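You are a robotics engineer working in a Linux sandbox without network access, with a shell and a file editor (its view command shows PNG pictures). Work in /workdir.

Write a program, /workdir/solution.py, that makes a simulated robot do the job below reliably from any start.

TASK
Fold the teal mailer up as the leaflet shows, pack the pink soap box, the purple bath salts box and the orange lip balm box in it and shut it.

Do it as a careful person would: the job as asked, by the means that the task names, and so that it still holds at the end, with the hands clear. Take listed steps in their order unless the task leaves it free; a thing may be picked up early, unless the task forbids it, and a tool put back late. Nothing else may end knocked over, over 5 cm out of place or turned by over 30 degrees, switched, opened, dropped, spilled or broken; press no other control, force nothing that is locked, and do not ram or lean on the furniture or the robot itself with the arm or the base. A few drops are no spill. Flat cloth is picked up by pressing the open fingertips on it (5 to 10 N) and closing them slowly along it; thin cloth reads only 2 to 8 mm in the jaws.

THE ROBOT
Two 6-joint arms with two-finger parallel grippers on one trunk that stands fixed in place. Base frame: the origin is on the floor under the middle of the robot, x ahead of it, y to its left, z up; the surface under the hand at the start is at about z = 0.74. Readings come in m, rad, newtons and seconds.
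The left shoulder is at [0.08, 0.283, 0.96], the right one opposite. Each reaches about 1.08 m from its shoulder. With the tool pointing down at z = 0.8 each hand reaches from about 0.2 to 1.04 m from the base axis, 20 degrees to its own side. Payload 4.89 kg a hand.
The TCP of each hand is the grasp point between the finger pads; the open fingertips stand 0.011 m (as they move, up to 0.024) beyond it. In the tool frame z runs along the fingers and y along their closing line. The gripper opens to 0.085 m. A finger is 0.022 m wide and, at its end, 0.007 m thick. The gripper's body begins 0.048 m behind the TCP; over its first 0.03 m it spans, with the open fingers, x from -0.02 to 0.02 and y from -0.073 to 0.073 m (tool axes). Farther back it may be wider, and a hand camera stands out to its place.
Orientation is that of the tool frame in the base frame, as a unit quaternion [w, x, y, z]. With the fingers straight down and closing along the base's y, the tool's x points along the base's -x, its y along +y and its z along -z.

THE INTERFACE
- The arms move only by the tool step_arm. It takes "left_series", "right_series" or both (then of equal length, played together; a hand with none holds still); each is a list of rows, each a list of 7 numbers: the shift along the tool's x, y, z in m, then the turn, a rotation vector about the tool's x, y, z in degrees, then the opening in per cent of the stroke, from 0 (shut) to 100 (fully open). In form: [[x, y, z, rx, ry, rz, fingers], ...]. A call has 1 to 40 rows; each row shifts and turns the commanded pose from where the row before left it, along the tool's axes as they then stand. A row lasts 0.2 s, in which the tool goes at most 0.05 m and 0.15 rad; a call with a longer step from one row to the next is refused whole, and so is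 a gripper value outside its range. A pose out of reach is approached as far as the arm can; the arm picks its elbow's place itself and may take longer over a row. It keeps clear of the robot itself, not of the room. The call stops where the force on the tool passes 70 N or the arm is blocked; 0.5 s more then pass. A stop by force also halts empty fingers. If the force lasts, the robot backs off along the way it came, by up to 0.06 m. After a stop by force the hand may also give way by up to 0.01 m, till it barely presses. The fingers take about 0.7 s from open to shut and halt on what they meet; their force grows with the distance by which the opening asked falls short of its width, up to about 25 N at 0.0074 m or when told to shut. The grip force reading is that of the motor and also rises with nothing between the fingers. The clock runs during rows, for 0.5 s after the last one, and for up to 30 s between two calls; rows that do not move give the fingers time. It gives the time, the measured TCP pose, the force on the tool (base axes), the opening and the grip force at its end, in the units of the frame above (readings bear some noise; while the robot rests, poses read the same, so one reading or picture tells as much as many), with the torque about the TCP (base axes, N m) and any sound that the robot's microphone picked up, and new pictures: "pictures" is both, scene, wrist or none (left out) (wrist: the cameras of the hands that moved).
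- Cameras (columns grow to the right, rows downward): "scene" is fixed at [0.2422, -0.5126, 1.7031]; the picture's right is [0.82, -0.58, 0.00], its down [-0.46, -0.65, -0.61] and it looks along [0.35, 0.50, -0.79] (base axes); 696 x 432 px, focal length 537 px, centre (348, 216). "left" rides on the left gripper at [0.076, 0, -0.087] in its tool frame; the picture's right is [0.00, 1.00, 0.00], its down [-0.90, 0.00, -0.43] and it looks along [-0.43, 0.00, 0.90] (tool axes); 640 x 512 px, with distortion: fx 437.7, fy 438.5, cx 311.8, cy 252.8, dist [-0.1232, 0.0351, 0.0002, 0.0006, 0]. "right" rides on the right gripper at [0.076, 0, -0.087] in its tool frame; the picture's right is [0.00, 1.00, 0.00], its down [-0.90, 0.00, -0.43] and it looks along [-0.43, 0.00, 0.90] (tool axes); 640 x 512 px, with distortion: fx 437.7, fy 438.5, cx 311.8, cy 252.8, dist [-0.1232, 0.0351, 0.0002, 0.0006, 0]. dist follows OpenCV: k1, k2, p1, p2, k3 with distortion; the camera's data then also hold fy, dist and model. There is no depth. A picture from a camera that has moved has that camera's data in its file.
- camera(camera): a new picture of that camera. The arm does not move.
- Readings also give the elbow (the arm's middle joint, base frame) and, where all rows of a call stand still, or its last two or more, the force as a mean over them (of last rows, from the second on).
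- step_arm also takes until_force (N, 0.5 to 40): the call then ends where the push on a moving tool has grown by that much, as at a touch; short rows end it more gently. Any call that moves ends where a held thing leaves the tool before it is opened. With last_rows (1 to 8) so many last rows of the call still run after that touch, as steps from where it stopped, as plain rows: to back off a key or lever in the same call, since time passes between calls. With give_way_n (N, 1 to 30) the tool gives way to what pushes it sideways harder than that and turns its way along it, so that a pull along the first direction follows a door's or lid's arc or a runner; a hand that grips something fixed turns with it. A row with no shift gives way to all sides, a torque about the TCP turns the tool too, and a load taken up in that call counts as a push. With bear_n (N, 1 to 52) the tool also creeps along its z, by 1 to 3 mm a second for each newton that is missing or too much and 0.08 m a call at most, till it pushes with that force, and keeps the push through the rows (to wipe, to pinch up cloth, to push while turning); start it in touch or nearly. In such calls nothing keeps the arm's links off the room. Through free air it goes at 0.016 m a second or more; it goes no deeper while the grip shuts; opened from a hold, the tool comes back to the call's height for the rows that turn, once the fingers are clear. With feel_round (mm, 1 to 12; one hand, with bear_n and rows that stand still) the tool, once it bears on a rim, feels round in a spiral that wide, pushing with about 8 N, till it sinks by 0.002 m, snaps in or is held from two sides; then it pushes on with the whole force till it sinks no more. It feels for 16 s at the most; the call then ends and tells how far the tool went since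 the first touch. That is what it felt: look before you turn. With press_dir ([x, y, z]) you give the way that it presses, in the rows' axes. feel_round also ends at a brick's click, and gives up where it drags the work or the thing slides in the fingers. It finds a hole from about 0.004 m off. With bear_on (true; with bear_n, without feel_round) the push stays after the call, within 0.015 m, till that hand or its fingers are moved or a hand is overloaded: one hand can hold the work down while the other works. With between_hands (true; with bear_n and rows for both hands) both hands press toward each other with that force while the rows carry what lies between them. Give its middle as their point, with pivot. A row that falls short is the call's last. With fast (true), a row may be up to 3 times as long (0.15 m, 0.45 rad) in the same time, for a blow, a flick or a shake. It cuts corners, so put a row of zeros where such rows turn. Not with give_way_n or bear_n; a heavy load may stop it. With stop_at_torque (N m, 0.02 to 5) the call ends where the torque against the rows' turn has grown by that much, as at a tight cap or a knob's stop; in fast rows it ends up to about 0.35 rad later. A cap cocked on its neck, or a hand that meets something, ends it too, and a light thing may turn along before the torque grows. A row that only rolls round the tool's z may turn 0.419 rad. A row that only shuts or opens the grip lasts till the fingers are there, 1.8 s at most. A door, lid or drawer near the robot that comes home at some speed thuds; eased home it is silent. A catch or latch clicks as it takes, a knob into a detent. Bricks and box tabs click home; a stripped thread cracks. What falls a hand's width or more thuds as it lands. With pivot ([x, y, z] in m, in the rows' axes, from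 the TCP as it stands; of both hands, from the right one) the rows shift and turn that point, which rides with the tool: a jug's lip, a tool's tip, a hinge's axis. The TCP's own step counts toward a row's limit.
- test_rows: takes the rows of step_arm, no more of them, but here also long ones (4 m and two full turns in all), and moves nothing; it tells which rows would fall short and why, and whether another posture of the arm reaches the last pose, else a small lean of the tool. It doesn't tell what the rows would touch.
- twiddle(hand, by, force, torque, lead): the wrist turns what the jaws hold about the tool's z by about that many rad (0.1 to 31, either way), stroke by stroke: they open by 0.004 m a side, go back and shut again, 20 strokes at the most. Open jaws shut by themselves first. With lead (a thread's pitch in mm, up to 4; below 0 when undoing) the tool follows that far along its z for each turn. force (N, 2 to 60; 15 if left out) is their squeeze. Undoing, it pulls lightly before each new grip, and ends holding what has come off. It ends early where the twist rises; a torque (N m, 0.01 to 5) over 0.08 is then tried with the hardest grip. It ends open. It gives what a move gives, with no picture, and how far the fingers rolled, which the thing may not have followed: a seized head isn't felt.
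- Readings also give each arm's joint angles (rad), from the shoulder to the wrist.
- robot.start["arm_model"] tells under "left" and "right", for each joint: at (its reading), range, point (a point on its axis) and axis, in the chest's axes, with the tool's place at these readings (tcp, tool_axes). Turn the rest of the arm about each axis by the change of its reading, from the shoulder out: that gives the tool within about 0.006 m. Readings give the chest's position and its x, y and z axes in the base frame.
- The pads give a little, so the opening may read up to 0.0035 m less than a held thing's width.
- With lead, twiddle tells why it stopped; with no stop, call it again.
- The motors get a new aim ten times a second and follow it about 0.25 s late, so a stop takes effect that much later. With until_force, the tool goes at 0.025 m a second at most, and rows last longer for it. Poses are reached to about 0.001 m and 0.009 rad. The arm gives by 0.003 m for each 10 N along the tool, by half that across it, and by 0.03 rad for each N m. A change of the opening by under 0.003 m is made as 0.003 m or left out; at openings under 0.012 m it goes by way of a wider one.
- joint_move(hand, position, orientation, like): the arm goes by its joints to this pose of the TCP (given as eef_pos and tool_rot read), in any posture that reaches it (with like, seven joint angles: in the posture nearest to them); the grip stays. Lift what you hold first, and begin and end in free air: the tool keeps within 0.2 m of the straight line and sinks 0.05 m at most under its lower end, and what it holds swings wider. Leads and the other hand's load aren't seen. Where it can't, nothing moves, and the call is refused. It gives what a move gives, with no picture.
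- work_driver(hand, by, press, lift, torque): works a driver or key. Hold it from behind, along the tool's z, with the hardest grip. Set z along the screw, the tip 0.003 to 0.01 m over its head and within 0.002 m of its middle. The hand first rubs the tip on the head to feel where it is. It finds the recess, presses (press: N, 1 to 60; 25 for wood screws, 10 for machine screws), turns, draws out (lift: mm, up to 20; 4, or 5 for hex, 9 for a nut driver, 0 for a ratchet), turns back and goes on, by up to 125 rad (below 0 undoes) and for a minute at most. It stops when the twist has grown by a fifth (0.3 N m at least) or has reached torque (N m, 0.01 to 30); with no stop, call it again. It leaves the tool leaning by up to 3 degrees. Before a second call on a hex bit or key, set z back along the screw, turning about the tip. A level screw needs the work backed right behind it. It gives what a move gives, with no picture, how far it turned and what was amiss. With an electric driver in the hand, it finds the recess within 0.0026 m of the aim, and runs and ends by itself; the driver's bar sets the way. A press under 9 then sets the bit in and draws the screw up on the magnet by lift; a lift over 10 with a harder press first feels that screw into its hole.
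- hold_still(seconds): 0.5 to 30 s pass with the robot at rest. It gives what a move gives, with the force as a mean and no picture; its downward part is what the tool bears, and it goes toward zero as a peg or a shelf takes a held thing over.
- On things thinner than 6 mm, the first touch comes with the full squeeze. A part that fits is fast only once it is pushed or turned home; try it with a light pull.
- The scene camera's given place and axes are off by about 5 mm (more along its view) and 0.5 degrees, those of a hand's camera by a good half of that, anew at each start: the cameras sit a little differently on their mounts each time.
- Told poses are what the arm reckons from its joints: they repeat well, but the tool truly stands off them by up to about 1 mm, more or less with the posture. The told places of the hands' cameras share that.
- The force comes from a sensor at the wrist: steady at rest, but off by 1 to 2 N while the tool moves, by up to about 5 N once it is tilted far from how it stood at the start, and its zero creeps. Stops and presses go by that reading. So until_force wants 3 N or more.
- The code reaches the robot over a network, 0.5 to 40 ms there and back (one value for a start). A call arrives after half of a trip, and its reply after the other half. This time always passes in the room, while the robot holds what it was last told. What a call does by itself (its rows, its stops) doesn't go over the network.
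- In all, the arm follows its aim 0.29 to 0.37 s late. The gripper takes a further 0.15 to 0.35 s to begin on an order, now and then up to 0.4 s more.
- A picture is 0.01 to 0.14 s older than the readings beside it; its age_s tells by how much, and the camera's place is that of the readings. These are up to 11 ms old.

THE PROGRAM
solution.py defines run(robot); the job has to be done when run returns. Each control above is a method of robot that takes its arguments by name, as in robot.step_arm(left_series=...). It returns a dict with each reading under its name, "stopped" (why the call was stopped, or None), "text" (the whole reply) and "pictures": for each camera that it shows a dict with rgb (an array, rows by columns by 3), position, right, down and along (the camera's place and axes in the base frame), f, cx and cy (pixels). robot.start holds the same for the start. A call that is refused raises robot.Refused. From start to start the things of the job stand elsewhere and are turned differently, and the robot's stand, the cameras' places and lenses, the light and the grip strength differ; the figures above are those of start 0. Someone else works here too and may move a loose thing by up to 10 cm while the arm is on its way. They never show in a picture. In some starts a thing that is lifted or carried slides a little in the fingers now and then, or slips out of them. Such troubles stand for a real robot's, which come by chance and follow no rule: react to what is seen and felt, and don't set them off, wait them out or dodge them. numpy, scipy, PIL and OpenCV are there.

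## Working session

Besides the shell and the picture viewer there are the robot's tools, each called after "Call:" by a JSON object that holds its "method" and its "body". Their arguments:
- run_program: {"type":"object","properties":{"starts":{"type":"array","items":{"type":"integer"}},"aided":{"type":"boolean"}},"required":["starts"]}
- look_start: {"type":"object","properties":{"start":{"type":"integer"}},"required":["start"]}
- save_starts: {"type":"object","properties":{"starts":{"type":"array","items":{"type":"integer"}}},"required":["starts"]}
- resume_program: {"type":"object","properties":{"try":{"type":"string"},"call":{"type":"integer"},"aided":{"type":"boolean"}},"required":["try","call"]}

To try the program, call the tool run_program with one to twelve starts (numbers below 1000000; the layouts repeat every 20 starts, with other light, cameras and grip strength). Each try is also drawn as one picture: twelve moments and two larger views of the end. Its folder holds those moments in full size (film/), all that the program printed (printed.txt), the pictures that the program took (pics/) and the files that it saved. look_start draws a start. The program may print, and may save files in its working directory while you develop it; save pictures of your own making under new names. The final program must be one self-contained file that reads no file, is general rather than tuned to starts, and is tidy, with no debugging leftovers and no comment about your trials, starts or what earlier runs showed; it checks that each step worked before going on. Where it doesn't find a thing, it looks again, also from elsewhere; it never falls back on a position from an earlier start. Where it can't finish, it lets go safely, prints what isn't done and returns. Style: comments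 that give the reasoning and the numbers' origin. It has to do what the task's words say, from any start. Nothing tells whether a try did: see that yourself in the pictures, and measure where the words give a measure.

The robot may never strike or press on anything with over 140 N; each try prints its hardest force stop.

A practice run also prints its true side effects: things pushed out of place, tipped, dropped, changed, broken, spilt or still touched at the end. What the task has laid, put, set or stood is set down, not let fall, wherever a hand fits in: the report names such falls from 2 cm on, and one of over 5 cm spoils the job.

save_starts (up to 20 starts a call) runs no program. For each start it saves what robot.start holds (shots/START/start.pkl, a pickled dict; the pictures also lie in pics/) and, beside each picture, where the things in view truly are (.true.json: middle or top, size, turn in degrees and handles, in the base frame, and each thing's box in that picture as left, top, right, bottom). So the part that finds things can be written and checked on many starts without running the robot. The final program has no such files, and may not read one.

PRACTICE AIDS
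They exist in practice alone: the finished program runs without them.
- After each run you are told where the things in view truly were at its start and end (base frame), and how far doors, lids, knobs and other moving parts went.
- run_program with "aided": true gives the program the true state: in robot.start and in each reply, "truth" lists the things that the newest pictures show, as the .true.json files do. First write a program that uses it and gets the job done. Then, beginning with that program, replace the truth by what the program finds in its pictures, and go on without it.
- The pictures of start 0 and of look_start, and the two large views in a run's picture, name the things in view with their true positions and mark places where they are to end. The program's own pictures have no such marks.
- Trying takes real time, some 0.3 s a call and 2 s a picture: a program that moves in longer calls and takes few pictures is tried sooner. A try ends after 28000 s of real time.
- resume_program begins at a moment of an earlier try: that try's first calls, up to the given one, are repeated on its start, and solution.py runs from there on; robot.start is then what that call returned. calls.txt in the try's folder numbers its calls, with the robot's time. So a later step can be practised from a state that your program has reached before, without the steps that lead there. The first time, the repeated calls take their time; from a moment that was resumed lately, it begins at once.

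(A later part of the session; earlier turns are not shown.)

```bash
cd /workdir; ls; ls runs; cat dev/base2.py
```

```text
dev
pics
runs
shots
solution.py
start0
view
002_start5
003_start19
004_start19
005_start19
006_start19
007_start19
008_start19
009_start19
010_start19
011_start19
012_start19
013_start19
014_start19
015_start19
016_start19
017_start19
018_start19
019_start19
020_start19
021_start19
022_start19
023_start19
024_start19
import numpy as np, cv2, pickle, time
from scipy.spatial.transform import Rotation as Rot
np.set_printoptions(precision=4,suppress=True,linewidth=200)
def quat2R(q): return Rot.from_quat([q[1],q[2],q[3],q[0]]).as_matrix()
def unit(v): v=np.asarray(v,float); return v/np.linalg.norm(v)
def framex(z,x):
    z=unit(z); x=np.asarray(x,float); x=unit(x-z*(x@z)); return np.column_stack([x,np.cross(z,x),z])
def rot(ax,deg): return Rot.from_rotvec(unit(ax)*np.radians(deg)).as_matrix()
def sind(a): return np.sin(np.radians(a))
def cosd(a): return np.cos(np.radians(a))
Z=np.array([0,0,1.])
def tipz(w): return (11+np.sqrt(57.3**2-(w/2-5.4)**2)-43.7)/1000
def tool(cam,du=0,dv=0):
    """tool axes in the mailer frame: camera toward azimuth cam (0=+u, 90=+v), top leaning du toward +u and dv toward +v"""
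    z=unit([-np.tan(np.radians(du)),-np.tan(np.radians(dv)),-1]); R=framex([0,0,-1],[cosd(cam),sind(cam),0])
    ax=np.cross([0,0,-1],z)
    return R if np.linalg.norm(ax)<1e-9 else rot(ax,np.degrees(np.arccos(-z[2])))@R
SH={'front wall':'F','back wall':'B','lid':'lid','tuck flap':'tuck','left outer wall':'Lo','left wall top':'Lt','left inner wall':'Li','right outer wall':'Ro','right wall top':'Rt','right inner wall':'Ri','left front ear':'LFe','right front ear':'RFe','left back ear':'LBe','right back ear':'RBe','left lid wing':'Lw','right lid wing':'Rw'}
LOG=open('log.txt','w')
def log(*a): print(*a,file=LOG,flush=True)
L,R_='left','right'
class Bot:
    def __init__(s,robot):
        s.r=robot; s.last=robot.start; s.T={}; s.n=0; s.A={}
        s.w={h:float(np.clip(robot.start[h+'_width']*1000,0,85)) for h in('left','right')}
        s.cmd={h:s.pose(h) for h in('left','right')}
        s.note(robot.start); s.setframe([0,0],0)
    def note(s,r):
        s.now={t['name']:t for t in r.get('truth',[])}
        s.T.update(s.now)
        s.A.update({v:s.now['teal mailer '+k]['now'] for k,v in SH.items() if 'teal mailer '+k in s.now})
    def setframe(s,xy,yaw):
        s.O=np.array([xy[0],xy[1],0.74]); s.M=rot(Z,yaw); s.yaw=yaw
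    def mailer(s):
        m=s.T['teal mailer']; ax=[]
        for k,sg in(('front wall',-1),('back wall',1),('lid',1)):
            t=s.now.get('teal mailer '+k)
            if t: ax.append(np.degrees(np.arctan2(sg*t['axis'][1],sg*t['axis'][0])))
        s.setframe(m['centre'],(m['yaw']+ax[0])/2 if ax and abs(ax[0]-m['yaw'])<2 else m['yaw'])
    def P(s,p): return s.O+s.M@np.array(p,float)/1000
    def loc(s,p): return s.M.T@(p-s.O)*1000
    def angles(s):
        m=s.now.get('teal mailer')
        return (f"M({' '.join(f'{x:.0f}' for x in s.loc(np.array(m['centre'])))}) y{m['yaw']-s.yaw:.0f}{' t'+str(m['tilt']) if m['tilt'] else ''} " if m else '')+' '.join(f"{v}={s.now['teal mailer '+k]['now']:.0f}" for k,v in SH.items() if 'teal mailer '+k in s.now and abs(s.now['teal mailer '+k]['now'])>1.5)
    def pose(s,h): return np.array(s.last[h+'_eef_pos']),quat2R(s.last[h+'_tool_rot'])
    def tip(s,h,cmd=False):
        p,R=s.cmd[h] if cmd else s.pose(h); return s.loc(p+R[:,2]*tipz(s.w[h]))
    def force(s,h): return s.M.T@s.last[h+'_force']
    def path(s,way,step=40,turn=0.13,**kw):
        """way: {hand:[(tip mm,R or None,opening mm or None),...]} in the work frame, equal lengths"""
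        wk=[]; rows={h:[] for h in way}; poses={h:[] for h in way}
        cur={h:(s.cmd[h][0]+s.cmd[h][1][:,2]*tipz(s.w[h]),s.cmd[h][1],s.w[h]) for h in way}
        q7={h:s.last[h+'_joint angles'][6] for h in way}
        for k in range(max(len(v) for v in way.values())):
            n=1; goal={}; st={}
            for h in way:
                p0,R0,w0=cur[h]; p,R,w=(list(way[h][min(k,len(way[h])-1)])+[None,None])[:3]
                p=p0 if p is None else s.P(p); R=R0 if R is None else s.M@R; w=w0 if w is None else w; goal[h]=p,R,w
                ax=np.cross(R0[:,2],R[:,2]); sw=ax/max(np.linalg.norm(ax),1e-12)*np.arctan2(np.linalg.norm(ax),R0[:,2]@R[:,2])
                T=(Rot.from_rotvec(sw).as_matrix()@R0).T@R; tw=np.arctan2(T[1,0],T[0,0]); sg=1 if h=='right' else -1
                if abs(tw)>1.5: tw=min((tw,tw-np.sign(tw)*2*np.pi),key=lambda t:abs(q7[h]+sg*t))
                q7[h]+=sg*tw; st[h]=sw,tw
                ang=np.hypot(np.linalg.norm(sw),tw); d=np.linalg.norm(p-p0)
                n=int(max(n,np.ceil(d*1000/step-1e-6),np.ceil(ang/turn-1e-6),np.ceil((d+ang*0.025+abs(tipz(w)-tipz(w0)))/0.048)))
            wk+=[k]*n
            for h in way:
                p0,R0,w0=cur[h]; p,R,w=goal[h]
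                sw,tw=st[h]; Rc=R0; pc=p0-R0[:,2]*tipz(w0)
                for i in range(1,n+1):
                    Rn=Rot.from_rotvec(sw*i/n).as_matrix()@R0@Rot.from_rotvec([0,0,tw*i/n]).as_matrix(); wn=w0+(w-w0)*i/n; pn=p0+(p-p0)*i/n-Rn[:,2]*tipz(wn)
                    rows[h].append([float(x) for x in list(Rc.T@(pn-pc))+list(Rot.from_matrix(Rc.T@Rn).as_rotvec(degrees=True))+[np.clip(wn/0.85,0,100)]]); poses[h].append((pn,Rn,wn)); Rc,pc=Rn,pn
                cur[h]=goal[h]
        N=len(rows[h])
        for i in range(0,N,40):
            s.raw(**{h+'_series':rows[h][i:i+40] for h in way},**kw)
            for h in way:
                pn,Rn,w=poses[h][min(i+40,N)-1]; s.cmd[h]=(pn,Rn); s.w[h]=w
            short=[l for l in s.last['text'].split('\n') if 'as far as' in l or 'short' in l or 'clear' in l]
            if s.last['stopped'] or short or 'bear_n' in kw:
                for h in way:
                    s.cmd[h]=(s.pose(h)[0],s.cmd[h][1]) if ('until_force' in kw or not s.last['stopped']) and not short else s.pose(h)
                if 'left the tool' in (s.last['stopped'] or ''):
                    log('left-the-tool',s.n,s.last['stopped'][:40])
                    row=int(s.last['stopped'].split('row ')[1].split()[0]); k=wk[i+row-1]
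                    return s.path({h:v[min(k,len(v)-1):] for h,v in way.items()},step,turn,**kw)
                if short or (s.last['stopped'] and 'until_force' not in kw):
                    log('STOP',s.n,s.last['stopped'],short); raise RuntimeError('stop')
                if s.last['stopped']: break
            for h in way:
                e=np.linalg.norm(s.pose(h)[0]-s.cmd[h][0])
                if 0.0015<e and np.linalg.norm(s.last[h+'_force'])<2.5: s.cmd[h]=(s.pose(h)[0],s.cmd[h][1])
                if e>0.012: log('OFF',s.n,h,round(e*1000),[l for l in s.last['text'].split('\n') if not l.startswith(('left','right','chest','time_s','truth'))])
        return s.last
    def go(s,h,p,R=None,w=None,**kw): return s.path({h:[(p,R,w)]},**kw)
    def by(s,h,d,**kw): return s.go(h,s.tip(h,True)+np.asarray(d),**kw)
    def grip(s,h,w):
        s.raw(**{h+'_series':[[0,0,0,0,0,0,float(np.clip(w/0.85,0,100))]]}); s.w[h]=w
    def bear(s,h,F,n=4):
        R=s.cmd[h][1]
        s.raw(**{h+'_series':[[0,0,0,0,0,0,min(100,s.w[h]/0.85)]]*n},bear_n=F,bear_on=True,press_dir=[float(x) for x in R.T@-Z])
        s.cmd[h]=(s.pose(h)[0],R)
    def raw(s,**kw):
        s.last=s.r.step_arm(**kw); s.n+=1; s.note(s.last); return s.last
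    def look(s,c):
        r=s.r.camera(camera=c); s.n+=1; s.note(r); return r['pictures'][c]
    def say(s,tag,h=None):
        r=s.last
        snd=[l for l in r['text'].split('\n') if 'sound' in l or 'heard' in l or 'click' in l]
        f=lambda v:'('+' '.join(f'{x:.1f}' for x in v)+')'
        hs=' '.join(f"{k[0].upper()}{f(s.tip(k))} F{f(s.force(k))}"+(f" w{r[k+'_width']*1000:.1f}" if 0.0005<r[k+'_width']<0.084 else '') for k in ([h] if h else ['left','right']))
        log(f"[{s.n}] {tag}: {r['time_s']:.0f}s {hs} {'stop' if r['stopped'] else ''}| {s.angles()}",*snd)
```

```bash
cd /workdir; cat dev/st.py; echo ------; cat dev/e.py; echo -----; cat dev/chk.py; echo ------; cat dev/model.py; cat dev/L; cat dev/geo.py
```

```text
def near(a,b,per=180): return b+(a-b+per/2)%per-per/2
def shift_box(b,h,name,xy,yaw=None):
    t=b.T[name]; b.setframe([0,0],0); c=np.array(t['centre'])*1000; W=t['size'][1]*1000
    cam=near(t['yaw'],180); cam2=cam if yaw is None else near(yaw,cam)
    b.go(h,[c[0],c[1],80],tool(cam),W+24); b.path({h:[([c[0],c[1],20],),([c[0],c[1],9],)]},step=20)
    b.grip(h,W-3); b.say('grip',h); log(b.last[h+'_grasp_force'])
    z=b.tip(h,True)[2]
    b.path({h:[([c[0],c[1],60],),([xy[0],xy[1],60],tool(cam2)),([xy[0],xy[1],z+10],)]}); b.go(h,[xy[0],xy[1],z+0.5],step=4); b.say('set',h)
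    b.grip(h,W+16); b.by(h,[0,0,80]); log(b.T[name])
def drag(b,h,xy,yaw):
    for k in range(5):
        b.mailer(); p=b.loc(np.array([xy[0],xy[1],0.74])); dy=near(yaw-b.yaw,0,360)
        if np.hypot(*p[:2])<5 and abs(dy)<3: break
        b.go(h,[0,0,50],tool(-90),85); b.path({h:[([0,0,20],),([0,0,12],),([0,0,5],)]})
        b.bear(h,12); p[2]=b.tip(h)[2]-6
        b.by(h,[0,0,-6]); b.go(h,p*[1.1,1.1,1],tool(-90+dy*1.1),step=8,turn=0.05); b.say('dragged',h)
        b.by(h,[0,0,50])
def hold(b,h,p,R,F=35,w=85,z=3,brace=(0,0)):
    z+=7*np.hypot(*R[:2,2])
    b.path({h:[([p[0],p[1],z+30],R,w),([p[0],p[1],z+12],),([p[0],p[1],z+3],)]},step=30); b.bear(h,F); b.say('hold',h)
    for k in range(2):
        e=b.force(h)*[1,1,0]+[*brace,0]
        if np.linalg.norm(e)<2: break
        b.path({h:[(b.tip(h,True)+e/4,),(None,),(None,)]},bear_n=F,bear_on=True,press_dir=[float(x) for x in -R.T@Z]); b.say('null',h)
class Flap:
    """poses for the finger whose inner face carries a panel's free edge"""
    def __init__(s,hinge,out,r,cam):
        s.h=np.array([*hinge,1.5]); s.o=np.array([*out,0.]); s.r=r; s.cam=cam
    def dirn(s,a): return s.o*cosd(a)+Z*sind(a)
    def R(s,tilt): return tool(s.cam,tilt*s.o[0],tilt*s.o[1])
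    def at(s,a,tilt,depth,w,shrink=0,shift=0):
        edge=s.h+(s.r-shrink)*s.dirn(a)+1.5*s.dirn(a-90)
        corner=edge-depth*s.dirn(max(a,90-tilt))
        return (corner+s.dirn(180-tilt)*w/2+shift,s.R(tilt),w)
    def seq(s,keys,da,shift=0):
        k=np.array(keys,float); A=np.linspace(k[0,0],k[-1,0],int(abs(k[-1,0]-k[0,0])/da)+2)[1:]; o=np.argsort(k[:,0])
        return [s.at(a,*[np.interp(a,k[o,0],k[o,i]) for i in range(1,k.shape[1])],shift=shift) for a in A]
def engage(b,h,f,F=8):
    p,R,w=f.at(0,5,0,50,-4)
    b.path({h:[(p+Z*40,R,w),(p+Z*14,),(p+Z*7,),(p+Z*3,)]},step=30); b.bear(h,3,6); b.say('table',h)
    b.path({h:[(None,)]*8},bear_n=F,press_dir=[float(x) for x in -R.T@f.o]); b.say('edge',h)
    d=b.tip(h,True)-f.at(0,5,0,50)[0]; log('shift',d); return d
def front(b):
    b.mailer(); RH=tool(90,0,25); b.path({L:[([-22,-110,100],tool(-180),50)],R_:[([0,20,60],RH,85)]})
    hold(b,R_,(0,20),RH,brace=(0,-3))
    f=Flap((-22,-56.5),(0,-1),65,-180); d=engage(b,L,f)
    b.path({L:f.seq([(0,5,0,50),(14,5,0,50)],2,d)},bear_n=8,press_dir=[float(x) for x in -f.R(5).T@f.o]); b.say('lift')
    b.path({L:f.seq([(14,5,0,50),(30,22,4,50)],2,d)}); b.say('lift')
    b.path({L:f.seq([(30,22,4,50),(55,25,16,40),(90,30,16,26)],4,d)}); b.say('push')
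    b.path({L:f.seq([(90,30,16,26),(135,40,16,24)],4,d)}); b.say('push')
    b.path({L:f.seq([(135,40,16,24),(66,20,16,40)],8,d)}); b.say('rel',L)
    b.by(L,[0,-20,50]); b.by(R_,[0,0,40]); b.say('done')
def back(b):
    b.mailer()
    b.path({L:[([-200,-50,120],tool(-180),50),([-200,150,120],)],R_:[([0,10,60],tool(-90,0,0),85)]})
    hold(b,R_,(0,10),tool(-90,0,0),brace=(0,2)); b.go(L,[0,270,60])
    f=Flap((0,56.5),(0,1),233.5,-180); d=engage(b,L,f,6)
    for k in ([(0,5,0,50,0),(3,5,0,50,1)],[(3,5,0,50,1),(10,5,0,50,2)],[(10,5,0,50,2),(20,5,0,50,2.5)],[(20,5,0,50,2.5),(40,8,0,50,3)],[(40,8,0,50,3),(62,10,20,50,0)],[(62,10,20,50,0),(30,8,20,50,0)]):
        b.path({L:f.seq(k,0.6 if k[0][0]<10 else 2,d)}); b.say('lift',L)
    b.path({R_:[([0,10,90],),([180,0,90],tool(0,20,0))]}); hold(b,R_,(180,0),tool(0,20,0)); b.mailer()
    for k in ([(30,8,20,50),(90,10,22,50)],[(90,10,22,50),(120,10,22,50)],[(120,10,22,50),(135,10,22,50)],[(135,10,22,50),(140,10,22,50)],[(140,10,22,50),(66,10,22,50)]):
        b.path({L:f.seq(k,2.5)}); b.say('push')
    b.by(L,[0,0,60]); b.by(R_,[0,0,60]); b.say('done')
def run(robot):
    b=Bot(robot)
    shift_box(b,R_,'purple bath salts box',(640,-80),0)
    b.go(L,[500,450,200]); drag(b,R_,(0.44,0.15),-90); front(b); back(b)
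------
def run(robot):
    b=Bot(robot); front(b); back(b)
-----
import sys; sys.path.insert(0,'/workdir/dev')
import os; os.chdir('/tmp')
exec(open('/workdir/dev/base2.py').read()); exec(open('/workdir/dev/st.py').read())
import model as m
def H(p,R,w): return (np.array(p,float)+R[:,2]*(24.2-tipz(w)*1000),R,w)
def gap(a,b):
    a=H(*a);b=H(*b); d=m.dist_boxes(m.grip_points(*a),*b); k=min(d,key=lambda k:d[k].min()); d2=m.dist_boxes(m.grip_points(*b),*a); k2=min(d2,key=lambda k:d2[k].min())
    return round(float(min(d[k].min(),d2[k2].min())),1),k2,k
def clr(A,h,lim=8): return m.clearance(A,*H(*h),lim)
QS={'left':None,'right':None}
def ik(h,wp,O=(0.44,0.15)):
    p,R,w=wp; M=rot(Z,-90); Rb=M@R; tcp=np.array([*O,0.74])+M@np.array(p,float)/1000-Rb[:,2]*tipz(w)
    q,e=m.arm_ik(h,tcp,Rb,QS[h]); 
    if e<1e-3: QS[h]=q
    return q,e
def room(h,q):
    P=m.cap_pts(m.arm_caps(h,q)); return dict(ymax=round(max(p[1]+r for p,r in P),3),ymin=round(min(p[1]-r for p,r in P),3),zmin=round(min(p[2]-r for p,r in P)-.74,3))
def show(items,name='m'):
    ims=[np.vstack([m.render(A,[H(*h) for h in hs],view=v,size=330,scale=0.75) for v in ((-35,25),(0,0),(0,90))]) for A,hs in items]
    cv2.imwrite(f'/workdir/view/{name}.png',np.hstack(ims))
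------
"""Offline geometry: mailer panels, gripper boxes, arm capsules (mm in the mailer frame unless said)."""
import numpy as np, cv2, pickle
from scipy.spatial.transform import Rotation as Rot
def rot(ax,deg): ax=np.asarray(ax,float); return Rot.from_rotvec(ax/np.linalg.norm(ax)*np.radians(deg)).as_matrix()
def rect(a,b,c,d): return [(a,c),(b,c),(b,d),(a,d)]
PAN={'base':(None,None,None,rect(-93,93,-56.5,56.5)),
 'F':('base',(0,-56.5),(-1,0,0),rect(-91,91,-121.5,-56.5)),'B':('base',(0,56.5),(1,0,0),rect(-91,91,56.5,121.5)),
 'lid':('B',(0,121.5),(1,0,0),rect(-83,83,121.5,231)),
 'tuck':('lid',(0,231),(1,0,0),[(-77.5,231),(77.5,231),(77.5,268),(71,283.5),(56,290),(-56,290),(-71,283.5),(-77.5,268)])}
for n,s in(('L',-1),('R',1)):
    m=lambda P:[(s*a,b) for a,b in P]; ax=(0,-s,0)
    PAN[n+'o']=('base',(s*93,0),ax,m(rect(93,158.3,-58,58)))
    PAN[n+'t']=(n+'o',(s*158.3,0),ax,m(rect(158.3,165.3,-54,54)))
    PAN[n+'i']=(n+'t',(s*165.3,0),ax,m([(165.3,-54),(228.7,-51),(228.7,51),(165.3,54)]))
    ear=[(90,60),(139,60),(142.5,64),(142.5,103.7),(117,118),(90,119.5)]
    PAN[n+'Be']=('B',(s*90,0),ax,m(ear)); PAN[n+'Fe']=('F',(s*90,0),ax,m([(a,-b) for a,b in ear]))
    PAN[n+'w']=('lid',(s*82,0),ax,m([(82,124),(92,125.5),(102,130),(112,138),(124,151),(138,171),(138,204.6),(82,224.5)]))
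def panel_frames(A):
    T={'base':(np.eye(3),np.zeros(3))}
    for n,(par,h,ax,_) in PAN.items():
        if par:
            R=rot(ax,A.get(n,0)); h=np.array([h[0],h[1],1.5]); Rp,tp=T[par]; T[n]=(Rp@R,Rp@(h-R@h)+tp)
    return T
PTS={}
for n,v in PAN.items():
    P=np.array(v[3],float); pts=[]
    for a,b in zip(P,np.roll(P,-1,0)):
        k=int(np.linalg.norm(b-a)/2.5)+1; pts+=[a+(b-a)*i/k for i in range(k)]
    for x in np.arange(P[:,0].min(),P[:,0].max(),5):
        for y in np.arange(P[:,1].min(),P[:,1].max(),5):
            if cv2.pointPolygonTest(P.astype('f4'),(float(x),float(y)),False)>0: pts.append(np.array([x,y]))
    PTS[n]=np.c_[np.array(pts),np.full(len(pts),1.5)]
def tipz(w): return 11+np.sqrt(57.3**2-(w/2-5.4)**2)-43.7
def grip_boxes(w):
    """(name, centre, axes, half) in the tool frame with origin at the closed tip (24.2 mm past the TCP)."""
    B=[]; t=tipz(w)-24.2; I=np.eye(3)
    def seg(name,a,b,hx,r):
        a=np.array([0,*a]);b=np.array([0,*b]);d=(b-a)/np.linalg.norm(b-a)
        B.append((name,(a+b)/2,np.column_stack([[1,0,0],np.cross(d,[1,0,0]),d]),np.array([hx,r,np.linalg.norm(b-a)/2+r*0.6])))
    for s,nm in((1,'+'),(-1,'-')):
        y=w/2
        B.append(('pad'+nm,np.array([0,s*(y+3),t-18.7]),I,np.array([11,3,18.7])))
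        B.append(('fol'+nm,np.array([0,s*(y+9),t-26]),I,np.array([7,4,20])))
        seg('fol2'+nm,(s*(y+8),t-43),(s*(y+26),t-50),9,6.5)
        ang=np.arcsin((y-5.4)/57.3); k=(np.radians(40.3)-ang)
        ky,kz=30.6+31.5*np.cos(k)+4.1*np.sin(k),-108+31.5*np.sin(k)-4.1*np.cos(k)
        seg('coup'+nm,(s*(y+26),t-50),(s*ky,kz),14,6.5)
        seg('drv'+nm,(s*30.6,-108),(s*ky,kz),8,7)
        seg('link'+nm,(s*(y+7.5),t-44),(s*12.7,-101.5),19.5,6)
    B.append(('palm',np.array([0,0,-95]),I,np.array([15,32,25])))
    for a in (0,30,60): B.append(('body',np.array([0,0,-200]),rot([0,0,1],a),np.array([38,10.2,82]))); B.append(('body',np.array([0,0,-200]),rot([0,0,1],a+90),np.array([38,10.2,82])))
    B.append(('conn',np.array([-42,0,-122]),I,np.array([13,17,21])))
    B.append(('cam',np.array([83,0,-121]),rot([0,1,0],-25),np.array([13,17,13])))
    B.append(('camarm',np.array([55,0,-134]),rot([0,1,0],-25),np.array([22,6,4])))
    return B
def dist_boxes(P,p,R,w):
    Q=(P-p)@R; out={}
    for n,c,A,h in grip_boxes(w):
        q=np.abs((Q-c)@A)-h; d=np.linalg.norm(np.maximum(q,0),axis=1)+np.minimum(q.max(1),0)
        out[n]=np.minimum(out.get(n,1e9),d)
    return out
def grip_points(p,R,w):
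    g=np.array([[a,b,c] for a in(-1,0,1) for b in(-1,0,1) for c in(-1,-.5,0,.5,1)])
    return np.vstack([(c+(g*h)@A.T)@R.T+p for n,c,A,h in grip_boxes(w)])
def clearance(A,p,R,w,lim=8):
    T=panel_frames(A); res=[]
    names=list(PAN); P=np.vstack([PTS[n]@T[n][0].T+T[n][1] for n in names]); idx=np.cumsum([0]+[len(PTS[n]) for n in names])
    for part,d in dist_boxes(P,p,R,w).items():
        for i,n in enumerate(names):
            m=d[idx[i]:idx[i+1]].min()-1.5
            if m<lim: res.append((round(float(m),1),part,n))
    z=grip_points(p,R,w)[:,2].min()
    if z<lim: res.append((round(float(z),1),'any','table'))
    return sorted(res)
def hands_gap(a,b):
    return min(d.min() for d in dist_boxes(grip_points(*a),*b).values())
def render(A,hands,view=(-35,25),size=420,scale=1.0,centre=(0,20,80)):
    C=rot([1,0,0],view[1]-90)@rot([0,0,1],view[0]); im=np.full((size,size,3),235,'u1'); zb=np.full((size,size),-1e9)
    def face(P,col):
        Q=(np.asarray(P)-centre)@C.T; n=np.cross(Q[1]-Q[0],Q[2]-Q[0]); 
        if np.linalg.norm(n)<1e-9: return
        n/=np.linalg.norm(n); xy=np.c_[size/2+Q[:,0]*scale,size/2-Q[:,1]*scale]
        if abs(n[2])<0.02: cv2.polylines(im,[xy.round().astype('i4')],True,(0,0,0)); return
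        m=np.zeros((size,size),'u1'); cv2.fillPoly(m,[xy.round().astype('i4')],1); cv2.polylines(m,[xy.round().astype('i4')],True,2)
        yy,xx=np.nonzero(m); z=Q[0,2]-(n[0]*((xx-size/2)/scale-Q[0,0])+n[1]*((size/2-yy)/scale-Q[0,1]))/n[2]; z=np.clip(z,Q[:,2].min(),Q[:,2].max())
        ok=z>zb[yy,xx]; yy,xx=yy[ok],xx[ok]; zb[yy,xx]=z[ok]; im[yy,xx]=(np.array(col)*(0.55+0.45*abs(n[2])))[None]*np.where(m[yy,xx]==2,0.4,1)[:,None]
    T=panel_frames(A)
    for n,v in PAN.items(): face(np.c_[np.array(v[3]),np.full(len(v[3]),1.5)]@T[n][0].T+T[n][1],(190,190,40))
    for (p,R,w),col in zip(hands,((90,90,230),(90,170,230))):
        for n,c,Ax,h in grip_boxes(w):
            for k in range(3):
                for s in(-1,1):
                    q=np.zeros((4,3)); q[:,k]=s; q[:,(k+1)%3]=[-1,1,1,-1]; q[:,(k+2)%3]=[-1,-1,1,1]
                    face((c+(q*h)@Ax.T)@R.T+p,col)
    return im
# ---- arm (metres, base frame)
AM=pickle.load(open('/workdir/shots/0/start.pkl','rb'))['arm_model']
def arm_fk(h,q):
    m=AM[h]; R=np.eye(3); t=np.zeros(3); pts=[]; axs=[]
    for i in (0,1,3,4,5,6):
        p=np.array(m['point'][i]); ax=np.array(m['axis'][i]); ax/=np.linalg.norm(ax)
        pts.append(R@p+t); axs.append(R@ax)
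        Ri=Rot.from_rotvec(ax*(q[i]-m['at'][i])).as_matrix(); t=R@(p-Ri@p)+t; R=R@Ri
    o=np.array([0,0,0.96]); return np.array(pts)+o,np.array(axs),R@np.array(m['tcp'])+t+o,R@np.array(m['tool_axes']).T
def arm_ik(h,p,R,q0=None):
    q=np.array(AM[h]['at'] if q0 is None else q0,float); J=[0,1,3,4,5,6]
    for it in range(100):
        pts,axs,tcp,Rt=arm_fk(h,q); e=np.r_[p-tcp,0.3*Rot.from_matrix(R@Rt.T).as_rotvec()]
        if np.linalg.norm(e)<1e-4: break
        Jm=np.r_[np.cross(axs,tcp-pts).T,0.3*axs.T]; dq=Jm.T@np.linalg.solve(Jm@Jm.T+1e-4*np.eye(6),e); q[J]+=dq*min(1,0.2/np.abs(dq).max())
    return q,np.linalg.norm(e)
def arm_caps(h,q):
    pts,axs,tcp,R=arm_fk(h,q); w2=pts[5]-R[:,2]*0.1
    return [(pts[1],pts[2]+axs[2]*np.dot(pts[1]-pts[2],axs[2]),0.06),(pts[2],pts[3],0.045),(pts[3]-(pts[4]-pts[3])*0.25,pts[4],0.045),(pts[4]-(w2-pts[4])*0.25,w2,0.045),(w2-R[:,2]*0.02,tcp-R[:,2]*0.09,0.043)]
def cap_pts(caps): return [(a+(b-a)*t,r) for a,b,r in caps for t in np.linspace(0,1,7)]
def arms_gap(qa,qb):
    A=cap_pts(arm_caps('left',qa));B=cap_pts(arm_caps('right',qb))
    return min(np.linalg.norm(a-b)-r-s for a,r in A for b,s in B)
#!/bin/bash
cat $(ls -d /workdir/runs/* | tail -1)/log.txt
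import numpy as np, cv2, pickle, json
def project(cam,P):
    P=np.asarray(P,float); d=P-np.asarray(cam['position'])
    z=d@np.asarray(cam['along']); x=d@np.asarray(cam['right'])/z; y=d@np.asarray(cam['down'])/z
    if 'dist' in cam and cam['dist'] is not None:
        k1,k2,p1,p2,k3=cam['dist']; r2=x*x+y*y; s=1+k1*r2+k2*r2**2+k3*r2**3
        x,y=x*s+2*p1*x*y+p2*(r2+2*x*x), y*s+p1*(r2+2*y*y)+2*p2*x*y
    return np.stack([cam['f']*x+cam['cx'],cam.get('fy',cam['f'])*y+cam['cy']],-1),z
def ortho(cam,O,U,V,ur,vr,res):
    u=np.arange(ur[0],ur[1],res); v=np.arange(vr[1],vr[0],-res)
    P=np.asarray(O)+u[None,:,None]*np.asarray(U)+v[:,None,None]*np.asarray(V)
    px,z=project(cam,P)
    return cv2.remap(cam['rgb'],px[...,0].astype('f4'),px[...,1].astype('f4'),cv2.INTER_CUBIC)
```

```bash
cd /workdir; ls view shots/0 shots/0/pics; cat runs/024_start19/log.txt; cat runs/012_start19/log.txt; ls runs/012_start19
```

```text
shots/0:
pics
start.pkl

shots/0/pics:
000_left.json
000_left.png
000_left.true.json
000_right.json
000_right.png
000_right.true.json
000_scene.json
000_scene.png
000_scene.true.json

view:
grip.png
leaf0.png
leafs.png
m.png
ortho.png
room.png
scenes0.png
scenes1.png
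[3] hold: 40s R(-0.5 20.2 6.7) F(7.1 -9.4 35.9) | M(0 0 1) y-0 
[4] null: 42s R(-0.3 20.1 6.7) F(1.9 -1.5 33.4) | M(0 0 1) y-0 
[5] null: 43s R(-0.1 20.0 6.5) F(-0.9 2.5 33.7) | M(0 0 1) y-0 
[7] table: 46s L(-22.0 -100.4 2.2) F(-0.8 0.4 2.3) w51.3 | M(0 0 1) y-0 
[8] edge: 49s L(-22.2 -96.0 2.1) F(-1.6 -10.9 6.0) w50.4 | M(0 0 1) y-0 
shift [-0.1668  0.8993 -0.042 ]
[9] lift: 52s L(-22.3 -94.6 15.3) F(-0.9 -6.5 -2.0) w49.5 R(0.1 20.0 6.5) F(-0.2 2.9 33.4) | M(0 0 1) y-0 F=11
[10] lift: 54s L(-22.2 -85.6 39.7) F(0.4 -0.7 0.4) w48.9 R(0.2 20.0 6.5) F(-0.2 2.5 33.9) | M(0 0 1) y-0 
[11] push: 58s L(-21.6 -45.8 57.4) F(0.8 -0.9 1.1) w24.9 R(0.2 20.0 6.5) F(-0.3 2.4 33.5) | M(0 0 1) y-0 
[12] push: 62s L(-22.3 -12.9 45.6) F(0.5 -1.6 1.7) w24.9 R(0.2 19.9 6.5) F(0.1 2.5 34.2) | M(0 0 1) y-0 
[13] rel: 64s L(-22.0 -59.1 52.6) F(0.8 -0.3 0.8) w41.1 | M(0 0 1) y-0 
OFF 15 right 16 ['head pan, tilt: [0.192, 0.915]']
[15] done: 67s L(-21.8 -77.8 102.1) F(0.6 -0.9 0.8) w40.8 R(2.3 15.2 31.6) F(0.6 0.2 0.0) | M(1 -1 1) y-0 
[18] hold: 77s R(-1.0 10.5 2.1) F(6.9 -7.0 33.1) | M(0 0 1) y-0 
[19] null: 78s R(-0.7 10.5 2.1) F(2.5 -3.2 34.3) | M(0 0 1) y-0 
[20] null: 80s R(-0.5 10.5 2.1) F(2.3 -2.9 34.2) | M(0 0 1) y-0 
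[23] table: 86s L(-1.6 269.8 2.9) F(-1.3 -0.6 3.3) w50.1 | M(0 0 1) y-0 
[24] edge: 88s L(-1.3 264.9 2.6) F(-1.0 5.0 1.3) w50.4 | M(0 0 1) y-0 
shift [-1.2198 -0.3054  0.458 ]
[25] lift: 90s L(-1.4 264.1 13.8) F(-1.5 7.8 -0.5) w50.7 | M(0 0 1) y-0 lid=2
[26] lift: 93s L(-1.4 260.5 42.3) F(1.2 6.9 0.4) w50.7 | M(0 0 1) y-0 B=4 lid=7 tuck=3
[27] lift: 95s L(-1.4 249.0 81.3) F(0.5 6.3 0.6) w50.7 | M(0 0 1) y-0 B=10 lid=12 tuck=6
[28] lift: 98s L(-1.5 206.6 151.3) F(-0.5 0.2 -0.6) w50.1 | M(0 0 1) y-0 lid=2
[29] lift: 101s L(-0.8 138.7 192.0) F(-1.0 0.5 -0.9) w50.1 | M(0 0 1) y-0 lid=2
[30] lift: 105s L(-0.8 231.8 100.9) F(-0.4 -0.2 -0.3) w50.1 | M(0 0 1) y-0 lid=2
OFF 31 right 17 ['head pan, tilt: [0.192, 0.915]']
[33] hold: 111s R(179.8 0.3 5.8) F(2.7 -7.6 34.7) | M(0 0 2) y-0 lid=2
[34] null: 112s R(179.8 0.2 5.8) F(-1.7 -2.9 36.1) | M(0 0 2) y-0 lid=2
[35] null: 114s R(179.8 0.1 5.8) F(1.5 -2.6 35.8) | M(0 0 2) y-0 lid=2
[36] push: 120s L(0.3 33.2 217.0) F(-0.5 0.1 -1.0) w50.1 R(179.8 -0.0 5.8) F(1.3 -2.9 36.2) | M(0 0 2) y-0 lid=2
[37] push: 123s L(1.4 -73.0 189.0) F(-0.6 0.3 -0.4) w50.1 R(179.8 -0.0 5.8) F(1.8 -2.8 36.1) | M(0 0 2) y-0 lid=2
[38] push: 125s L(-0.1 -116.1 156.2) F(-0.5 0.1 -0.3) w50.1 R(179.8 -0.0 5.8) F(1.6 -2.8 35.9) | M(0 0 2) y-0 lid=2
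[39] push: 127s L(0.3 -128.8 142.5) F(-0.7 0.0 -0.2) w50.1 R(179.8 -0.0 5.8) F(1.3 -2.9 36.0) | M(0 0 2) y-0 lid=2
[40] push: 133s L(-0.5 124.6 197.1) F(-0.7 0.0 -0.3) w50.1 R(179.8 -0.0 5.7) F(1.5 -3.5 36.5) | M(0 0 2) y-0 lid=2
OFF 42 right 14 ['head pan, tilt: [0.192, 0.915]']
[42] done: 135s L(0.1 124.8 256.6) F(-0.8 -0.2 -0.9) w50.1 R(180.4 -2.3 52.3) F(1.3 -0.8 -0.4) | M(0 0 2) y-0 lid=2
[3] table: 6s L(0.1 12.0 40.0) F(-0.6 0.1 -0.9) w85.2 R(29.8 -134.6 0.0) F(-0.1 -0.6 0.3) stop| M[0.442, 0.231, 0.741] y-87 t0 
[4] above: 8s L(0.3 7.8 -5.6) F(-0.5 0.0 2.3) w85.2 R(29.8 -134.6 0.1) F(-0.1 -0.1 -0.1) | M[0.442, 0.231, 0.741] y-87 t0 
[5] hold: 9s L(0.4 8.0 -6.5) F(-2.6 -8.5 30.7) w85.5 R(30.0 -135.0 0.2) F(-0.0 -0.5 0.1) | M[0.443, 0.231, 0.741] y-87 t0 
time_s: 8.9
left_eef_pos: [0.4581, 0.2315, 0.7563]
left_tool_rot: [-0.17, -0.027, 0.985, -0.005]
left_force: [-8.6, 2.2, 30.7]
left_mean force: [-6.32, 2.12, 24.18]
left_still pressing with: 30
left_moment: [-0.03, -0.03, 0.03]
left_width: 0.0855
left_grasp_force: 1.5
left_joint angles: [0.101, 0.44
[6] near: 11s L(0.4 8.0 -6.5) F(-2.9 -8.1 30.6) w85.5 R(30.1 -131.0 -0.2) F(0.3 -1.6 1.7) | M[0.443, 0.231, 0.741] y-87 t0 
[7] edge: 13s L(0.4 8.1 -6.5) F(-2.8 -7.6 30.2) w85.5 R(29.8 -126.3 -0.1) F(-0.1 -0.7 1.9) stop| M[0.443, 0.231, 0.741] y-87 t0 
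[8] pre: 14s L(0.4 8.1 -6.5) F(-3.2 -8.0 30.2) w85.5 R(29.8 -126.4 -0.1) F(0.4 -2.6 2.0) | M[0.443, 0.231, 0.741] y-87 t0 
[9] pre: 14s L(0.4 8.1 -6.5) F(-2.9 -7.9 30.5) w85.5 R(29.8 -126.2 -0.1) F(1.4 -4.8 2.3) | M[0.443, 0.231, 0.741] y-87 t0 
[10] pre: 15s L(0.4 8.1 -6.5) F(-2.9 -7.9 30.3) w85.5 R(29.8 -126.1 -0.1) F(1.2 -5.2 2.5) | M[0.443, 0.231, 0.741] y-87 t0 
[11] pre: 16s L(0.4 8.1 -6.5) F(-3.0 -7.4 29.7) w85.5 R(29.9 -125.8 0.0) F(2.0 -7.5 2.8) | M[0.443, 0.231, 0.741] y-87 t0 
[12] pre: 17s L(0.4 8.3 -6.5) F(-2.9 -6.8 29.5) w85.5 R(29.8 -125.6 0.0) F(2.0 -8.0 3.1) | M[0.443, 0.231, 0.741] y-87 t0 
[13] pre: 18s L(0.2 9.3 -6.7) F(-2.2 -4.6 28.3) w86.1 R(30.0 -124.1 -0.2) F(1.6 -7.8 2.8) | M[0.444, 0.231, 0.741] y-87 t0 
[14] pre: 18s L(0.2 9.3 -6.7) F(-1.7 -3.8 28.3) w86.1 R(29.9 -124.0 -0.2) F(2.2 -8.7 3.8) | M[0.444, 0.231, 0.741] y-87 t0 
[15] pre: 19s L(0.3 9.4 -6.7) F(-2.3 -4.0 28.2) w86.1 R(29.9 -123.7 -0.2) F(2.8 -10.7 4.1) | M[0.444, 0.231, 0.741] y-87 t0 
[16] arc: 23s L(0.1 10.8 -6.8) F(-1.2 -2.6 29.0) w86.1 R(29.7 -98.9 50.1) F(1.3 -7.1 2.6) | M[0.446, 0.231, 0.741] y-86 t0 F=49
[17]   rel: 24s L(0.0 10.8 -6.8) F(-0.9 -2.5 28.6) w86.1 R(30.5 -139.4 43.9) F(0.3 0.5 0.5) | M[0.446, 0.231, 0.741] y-86 t0 F=20
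[20] push60: 29s L(-0.1 6.9 -6.8) F(-1.4 -2.7 28.9) w86.1 R(30.3 -87.6 36.8) F(0.6 -2.8 -4.6) | M[0.446, 0.231, 0.741] y-86 t0 F=64
[21] push100: 32s L(-0.1 6.9 -6.8) F(-1.2 -2.8 29.1) w86.1 R(29.5 -56.2 49.6) F(-0.3 -4.3 -2.8) | M[0.446, 0.231, 0.741] y-86 t0 F=97
[22] push135: 34s L(-0.1 6.9 -6.8) F(-1.1 -2.5 28.9) w86.1 R(29.3 -28.2 41.5) F(0.2 -3.6 -0.7) | M[0.446, 0.231, 0.741] y-86 t0 F=128
[23]   rel: 36s R(29.5 -77.2 44.7) F(0.2 -0.7 -0.8) | M[0.446, 0.231, 0.741] y-86 t0 F=76
[24] push140: 40s L(-0.1 6.9 -6.8) F(-1.5 -2.7 29.6) w86.1 R(28.4 -24.9 38.1) F(0.6 -3.0 -0.3) | M[0.446, 0.231, 0.741] y-86 t0 F=134
[25]   rel: 42s R(28.3 -80.1 42.5) F(0.5 -0.2 -0.9) | M[0.446, 0.231, 0.741] y-86 t0 F=73
[26] push145: 46s L(-0.0 7.1 -6.9) F(-1.2 -2.1 28.9) w86.1 R(28.2 -22.6 35.9) F(2.2 -5.6 2.1) | M[0.446, 0.231, 0.741] y-86 t0 F=137 LFe=-3 RFe=-3
[27]   rel: 48s R(27.9 -76.9 44.6) F(0.3 0.5 -0.6) | M[0.446, 0.231, 0.741] y-86 t0 F=76 LFe=-1 RFe=-1
[29] done: 50s L(-0.0 3.8 82.8) F(-0.6 0.2 -1.3) w85.2 R(27.7 -106.4 123.8) F(-0.1 -0.3 -0.8) | M[0.446, 0.231, 0.741] y-86 t0 F=74 LFe=-1 RFe=-1
calls.txt
film
film.png
log.txt
pics
printed.txt
solution.py
```

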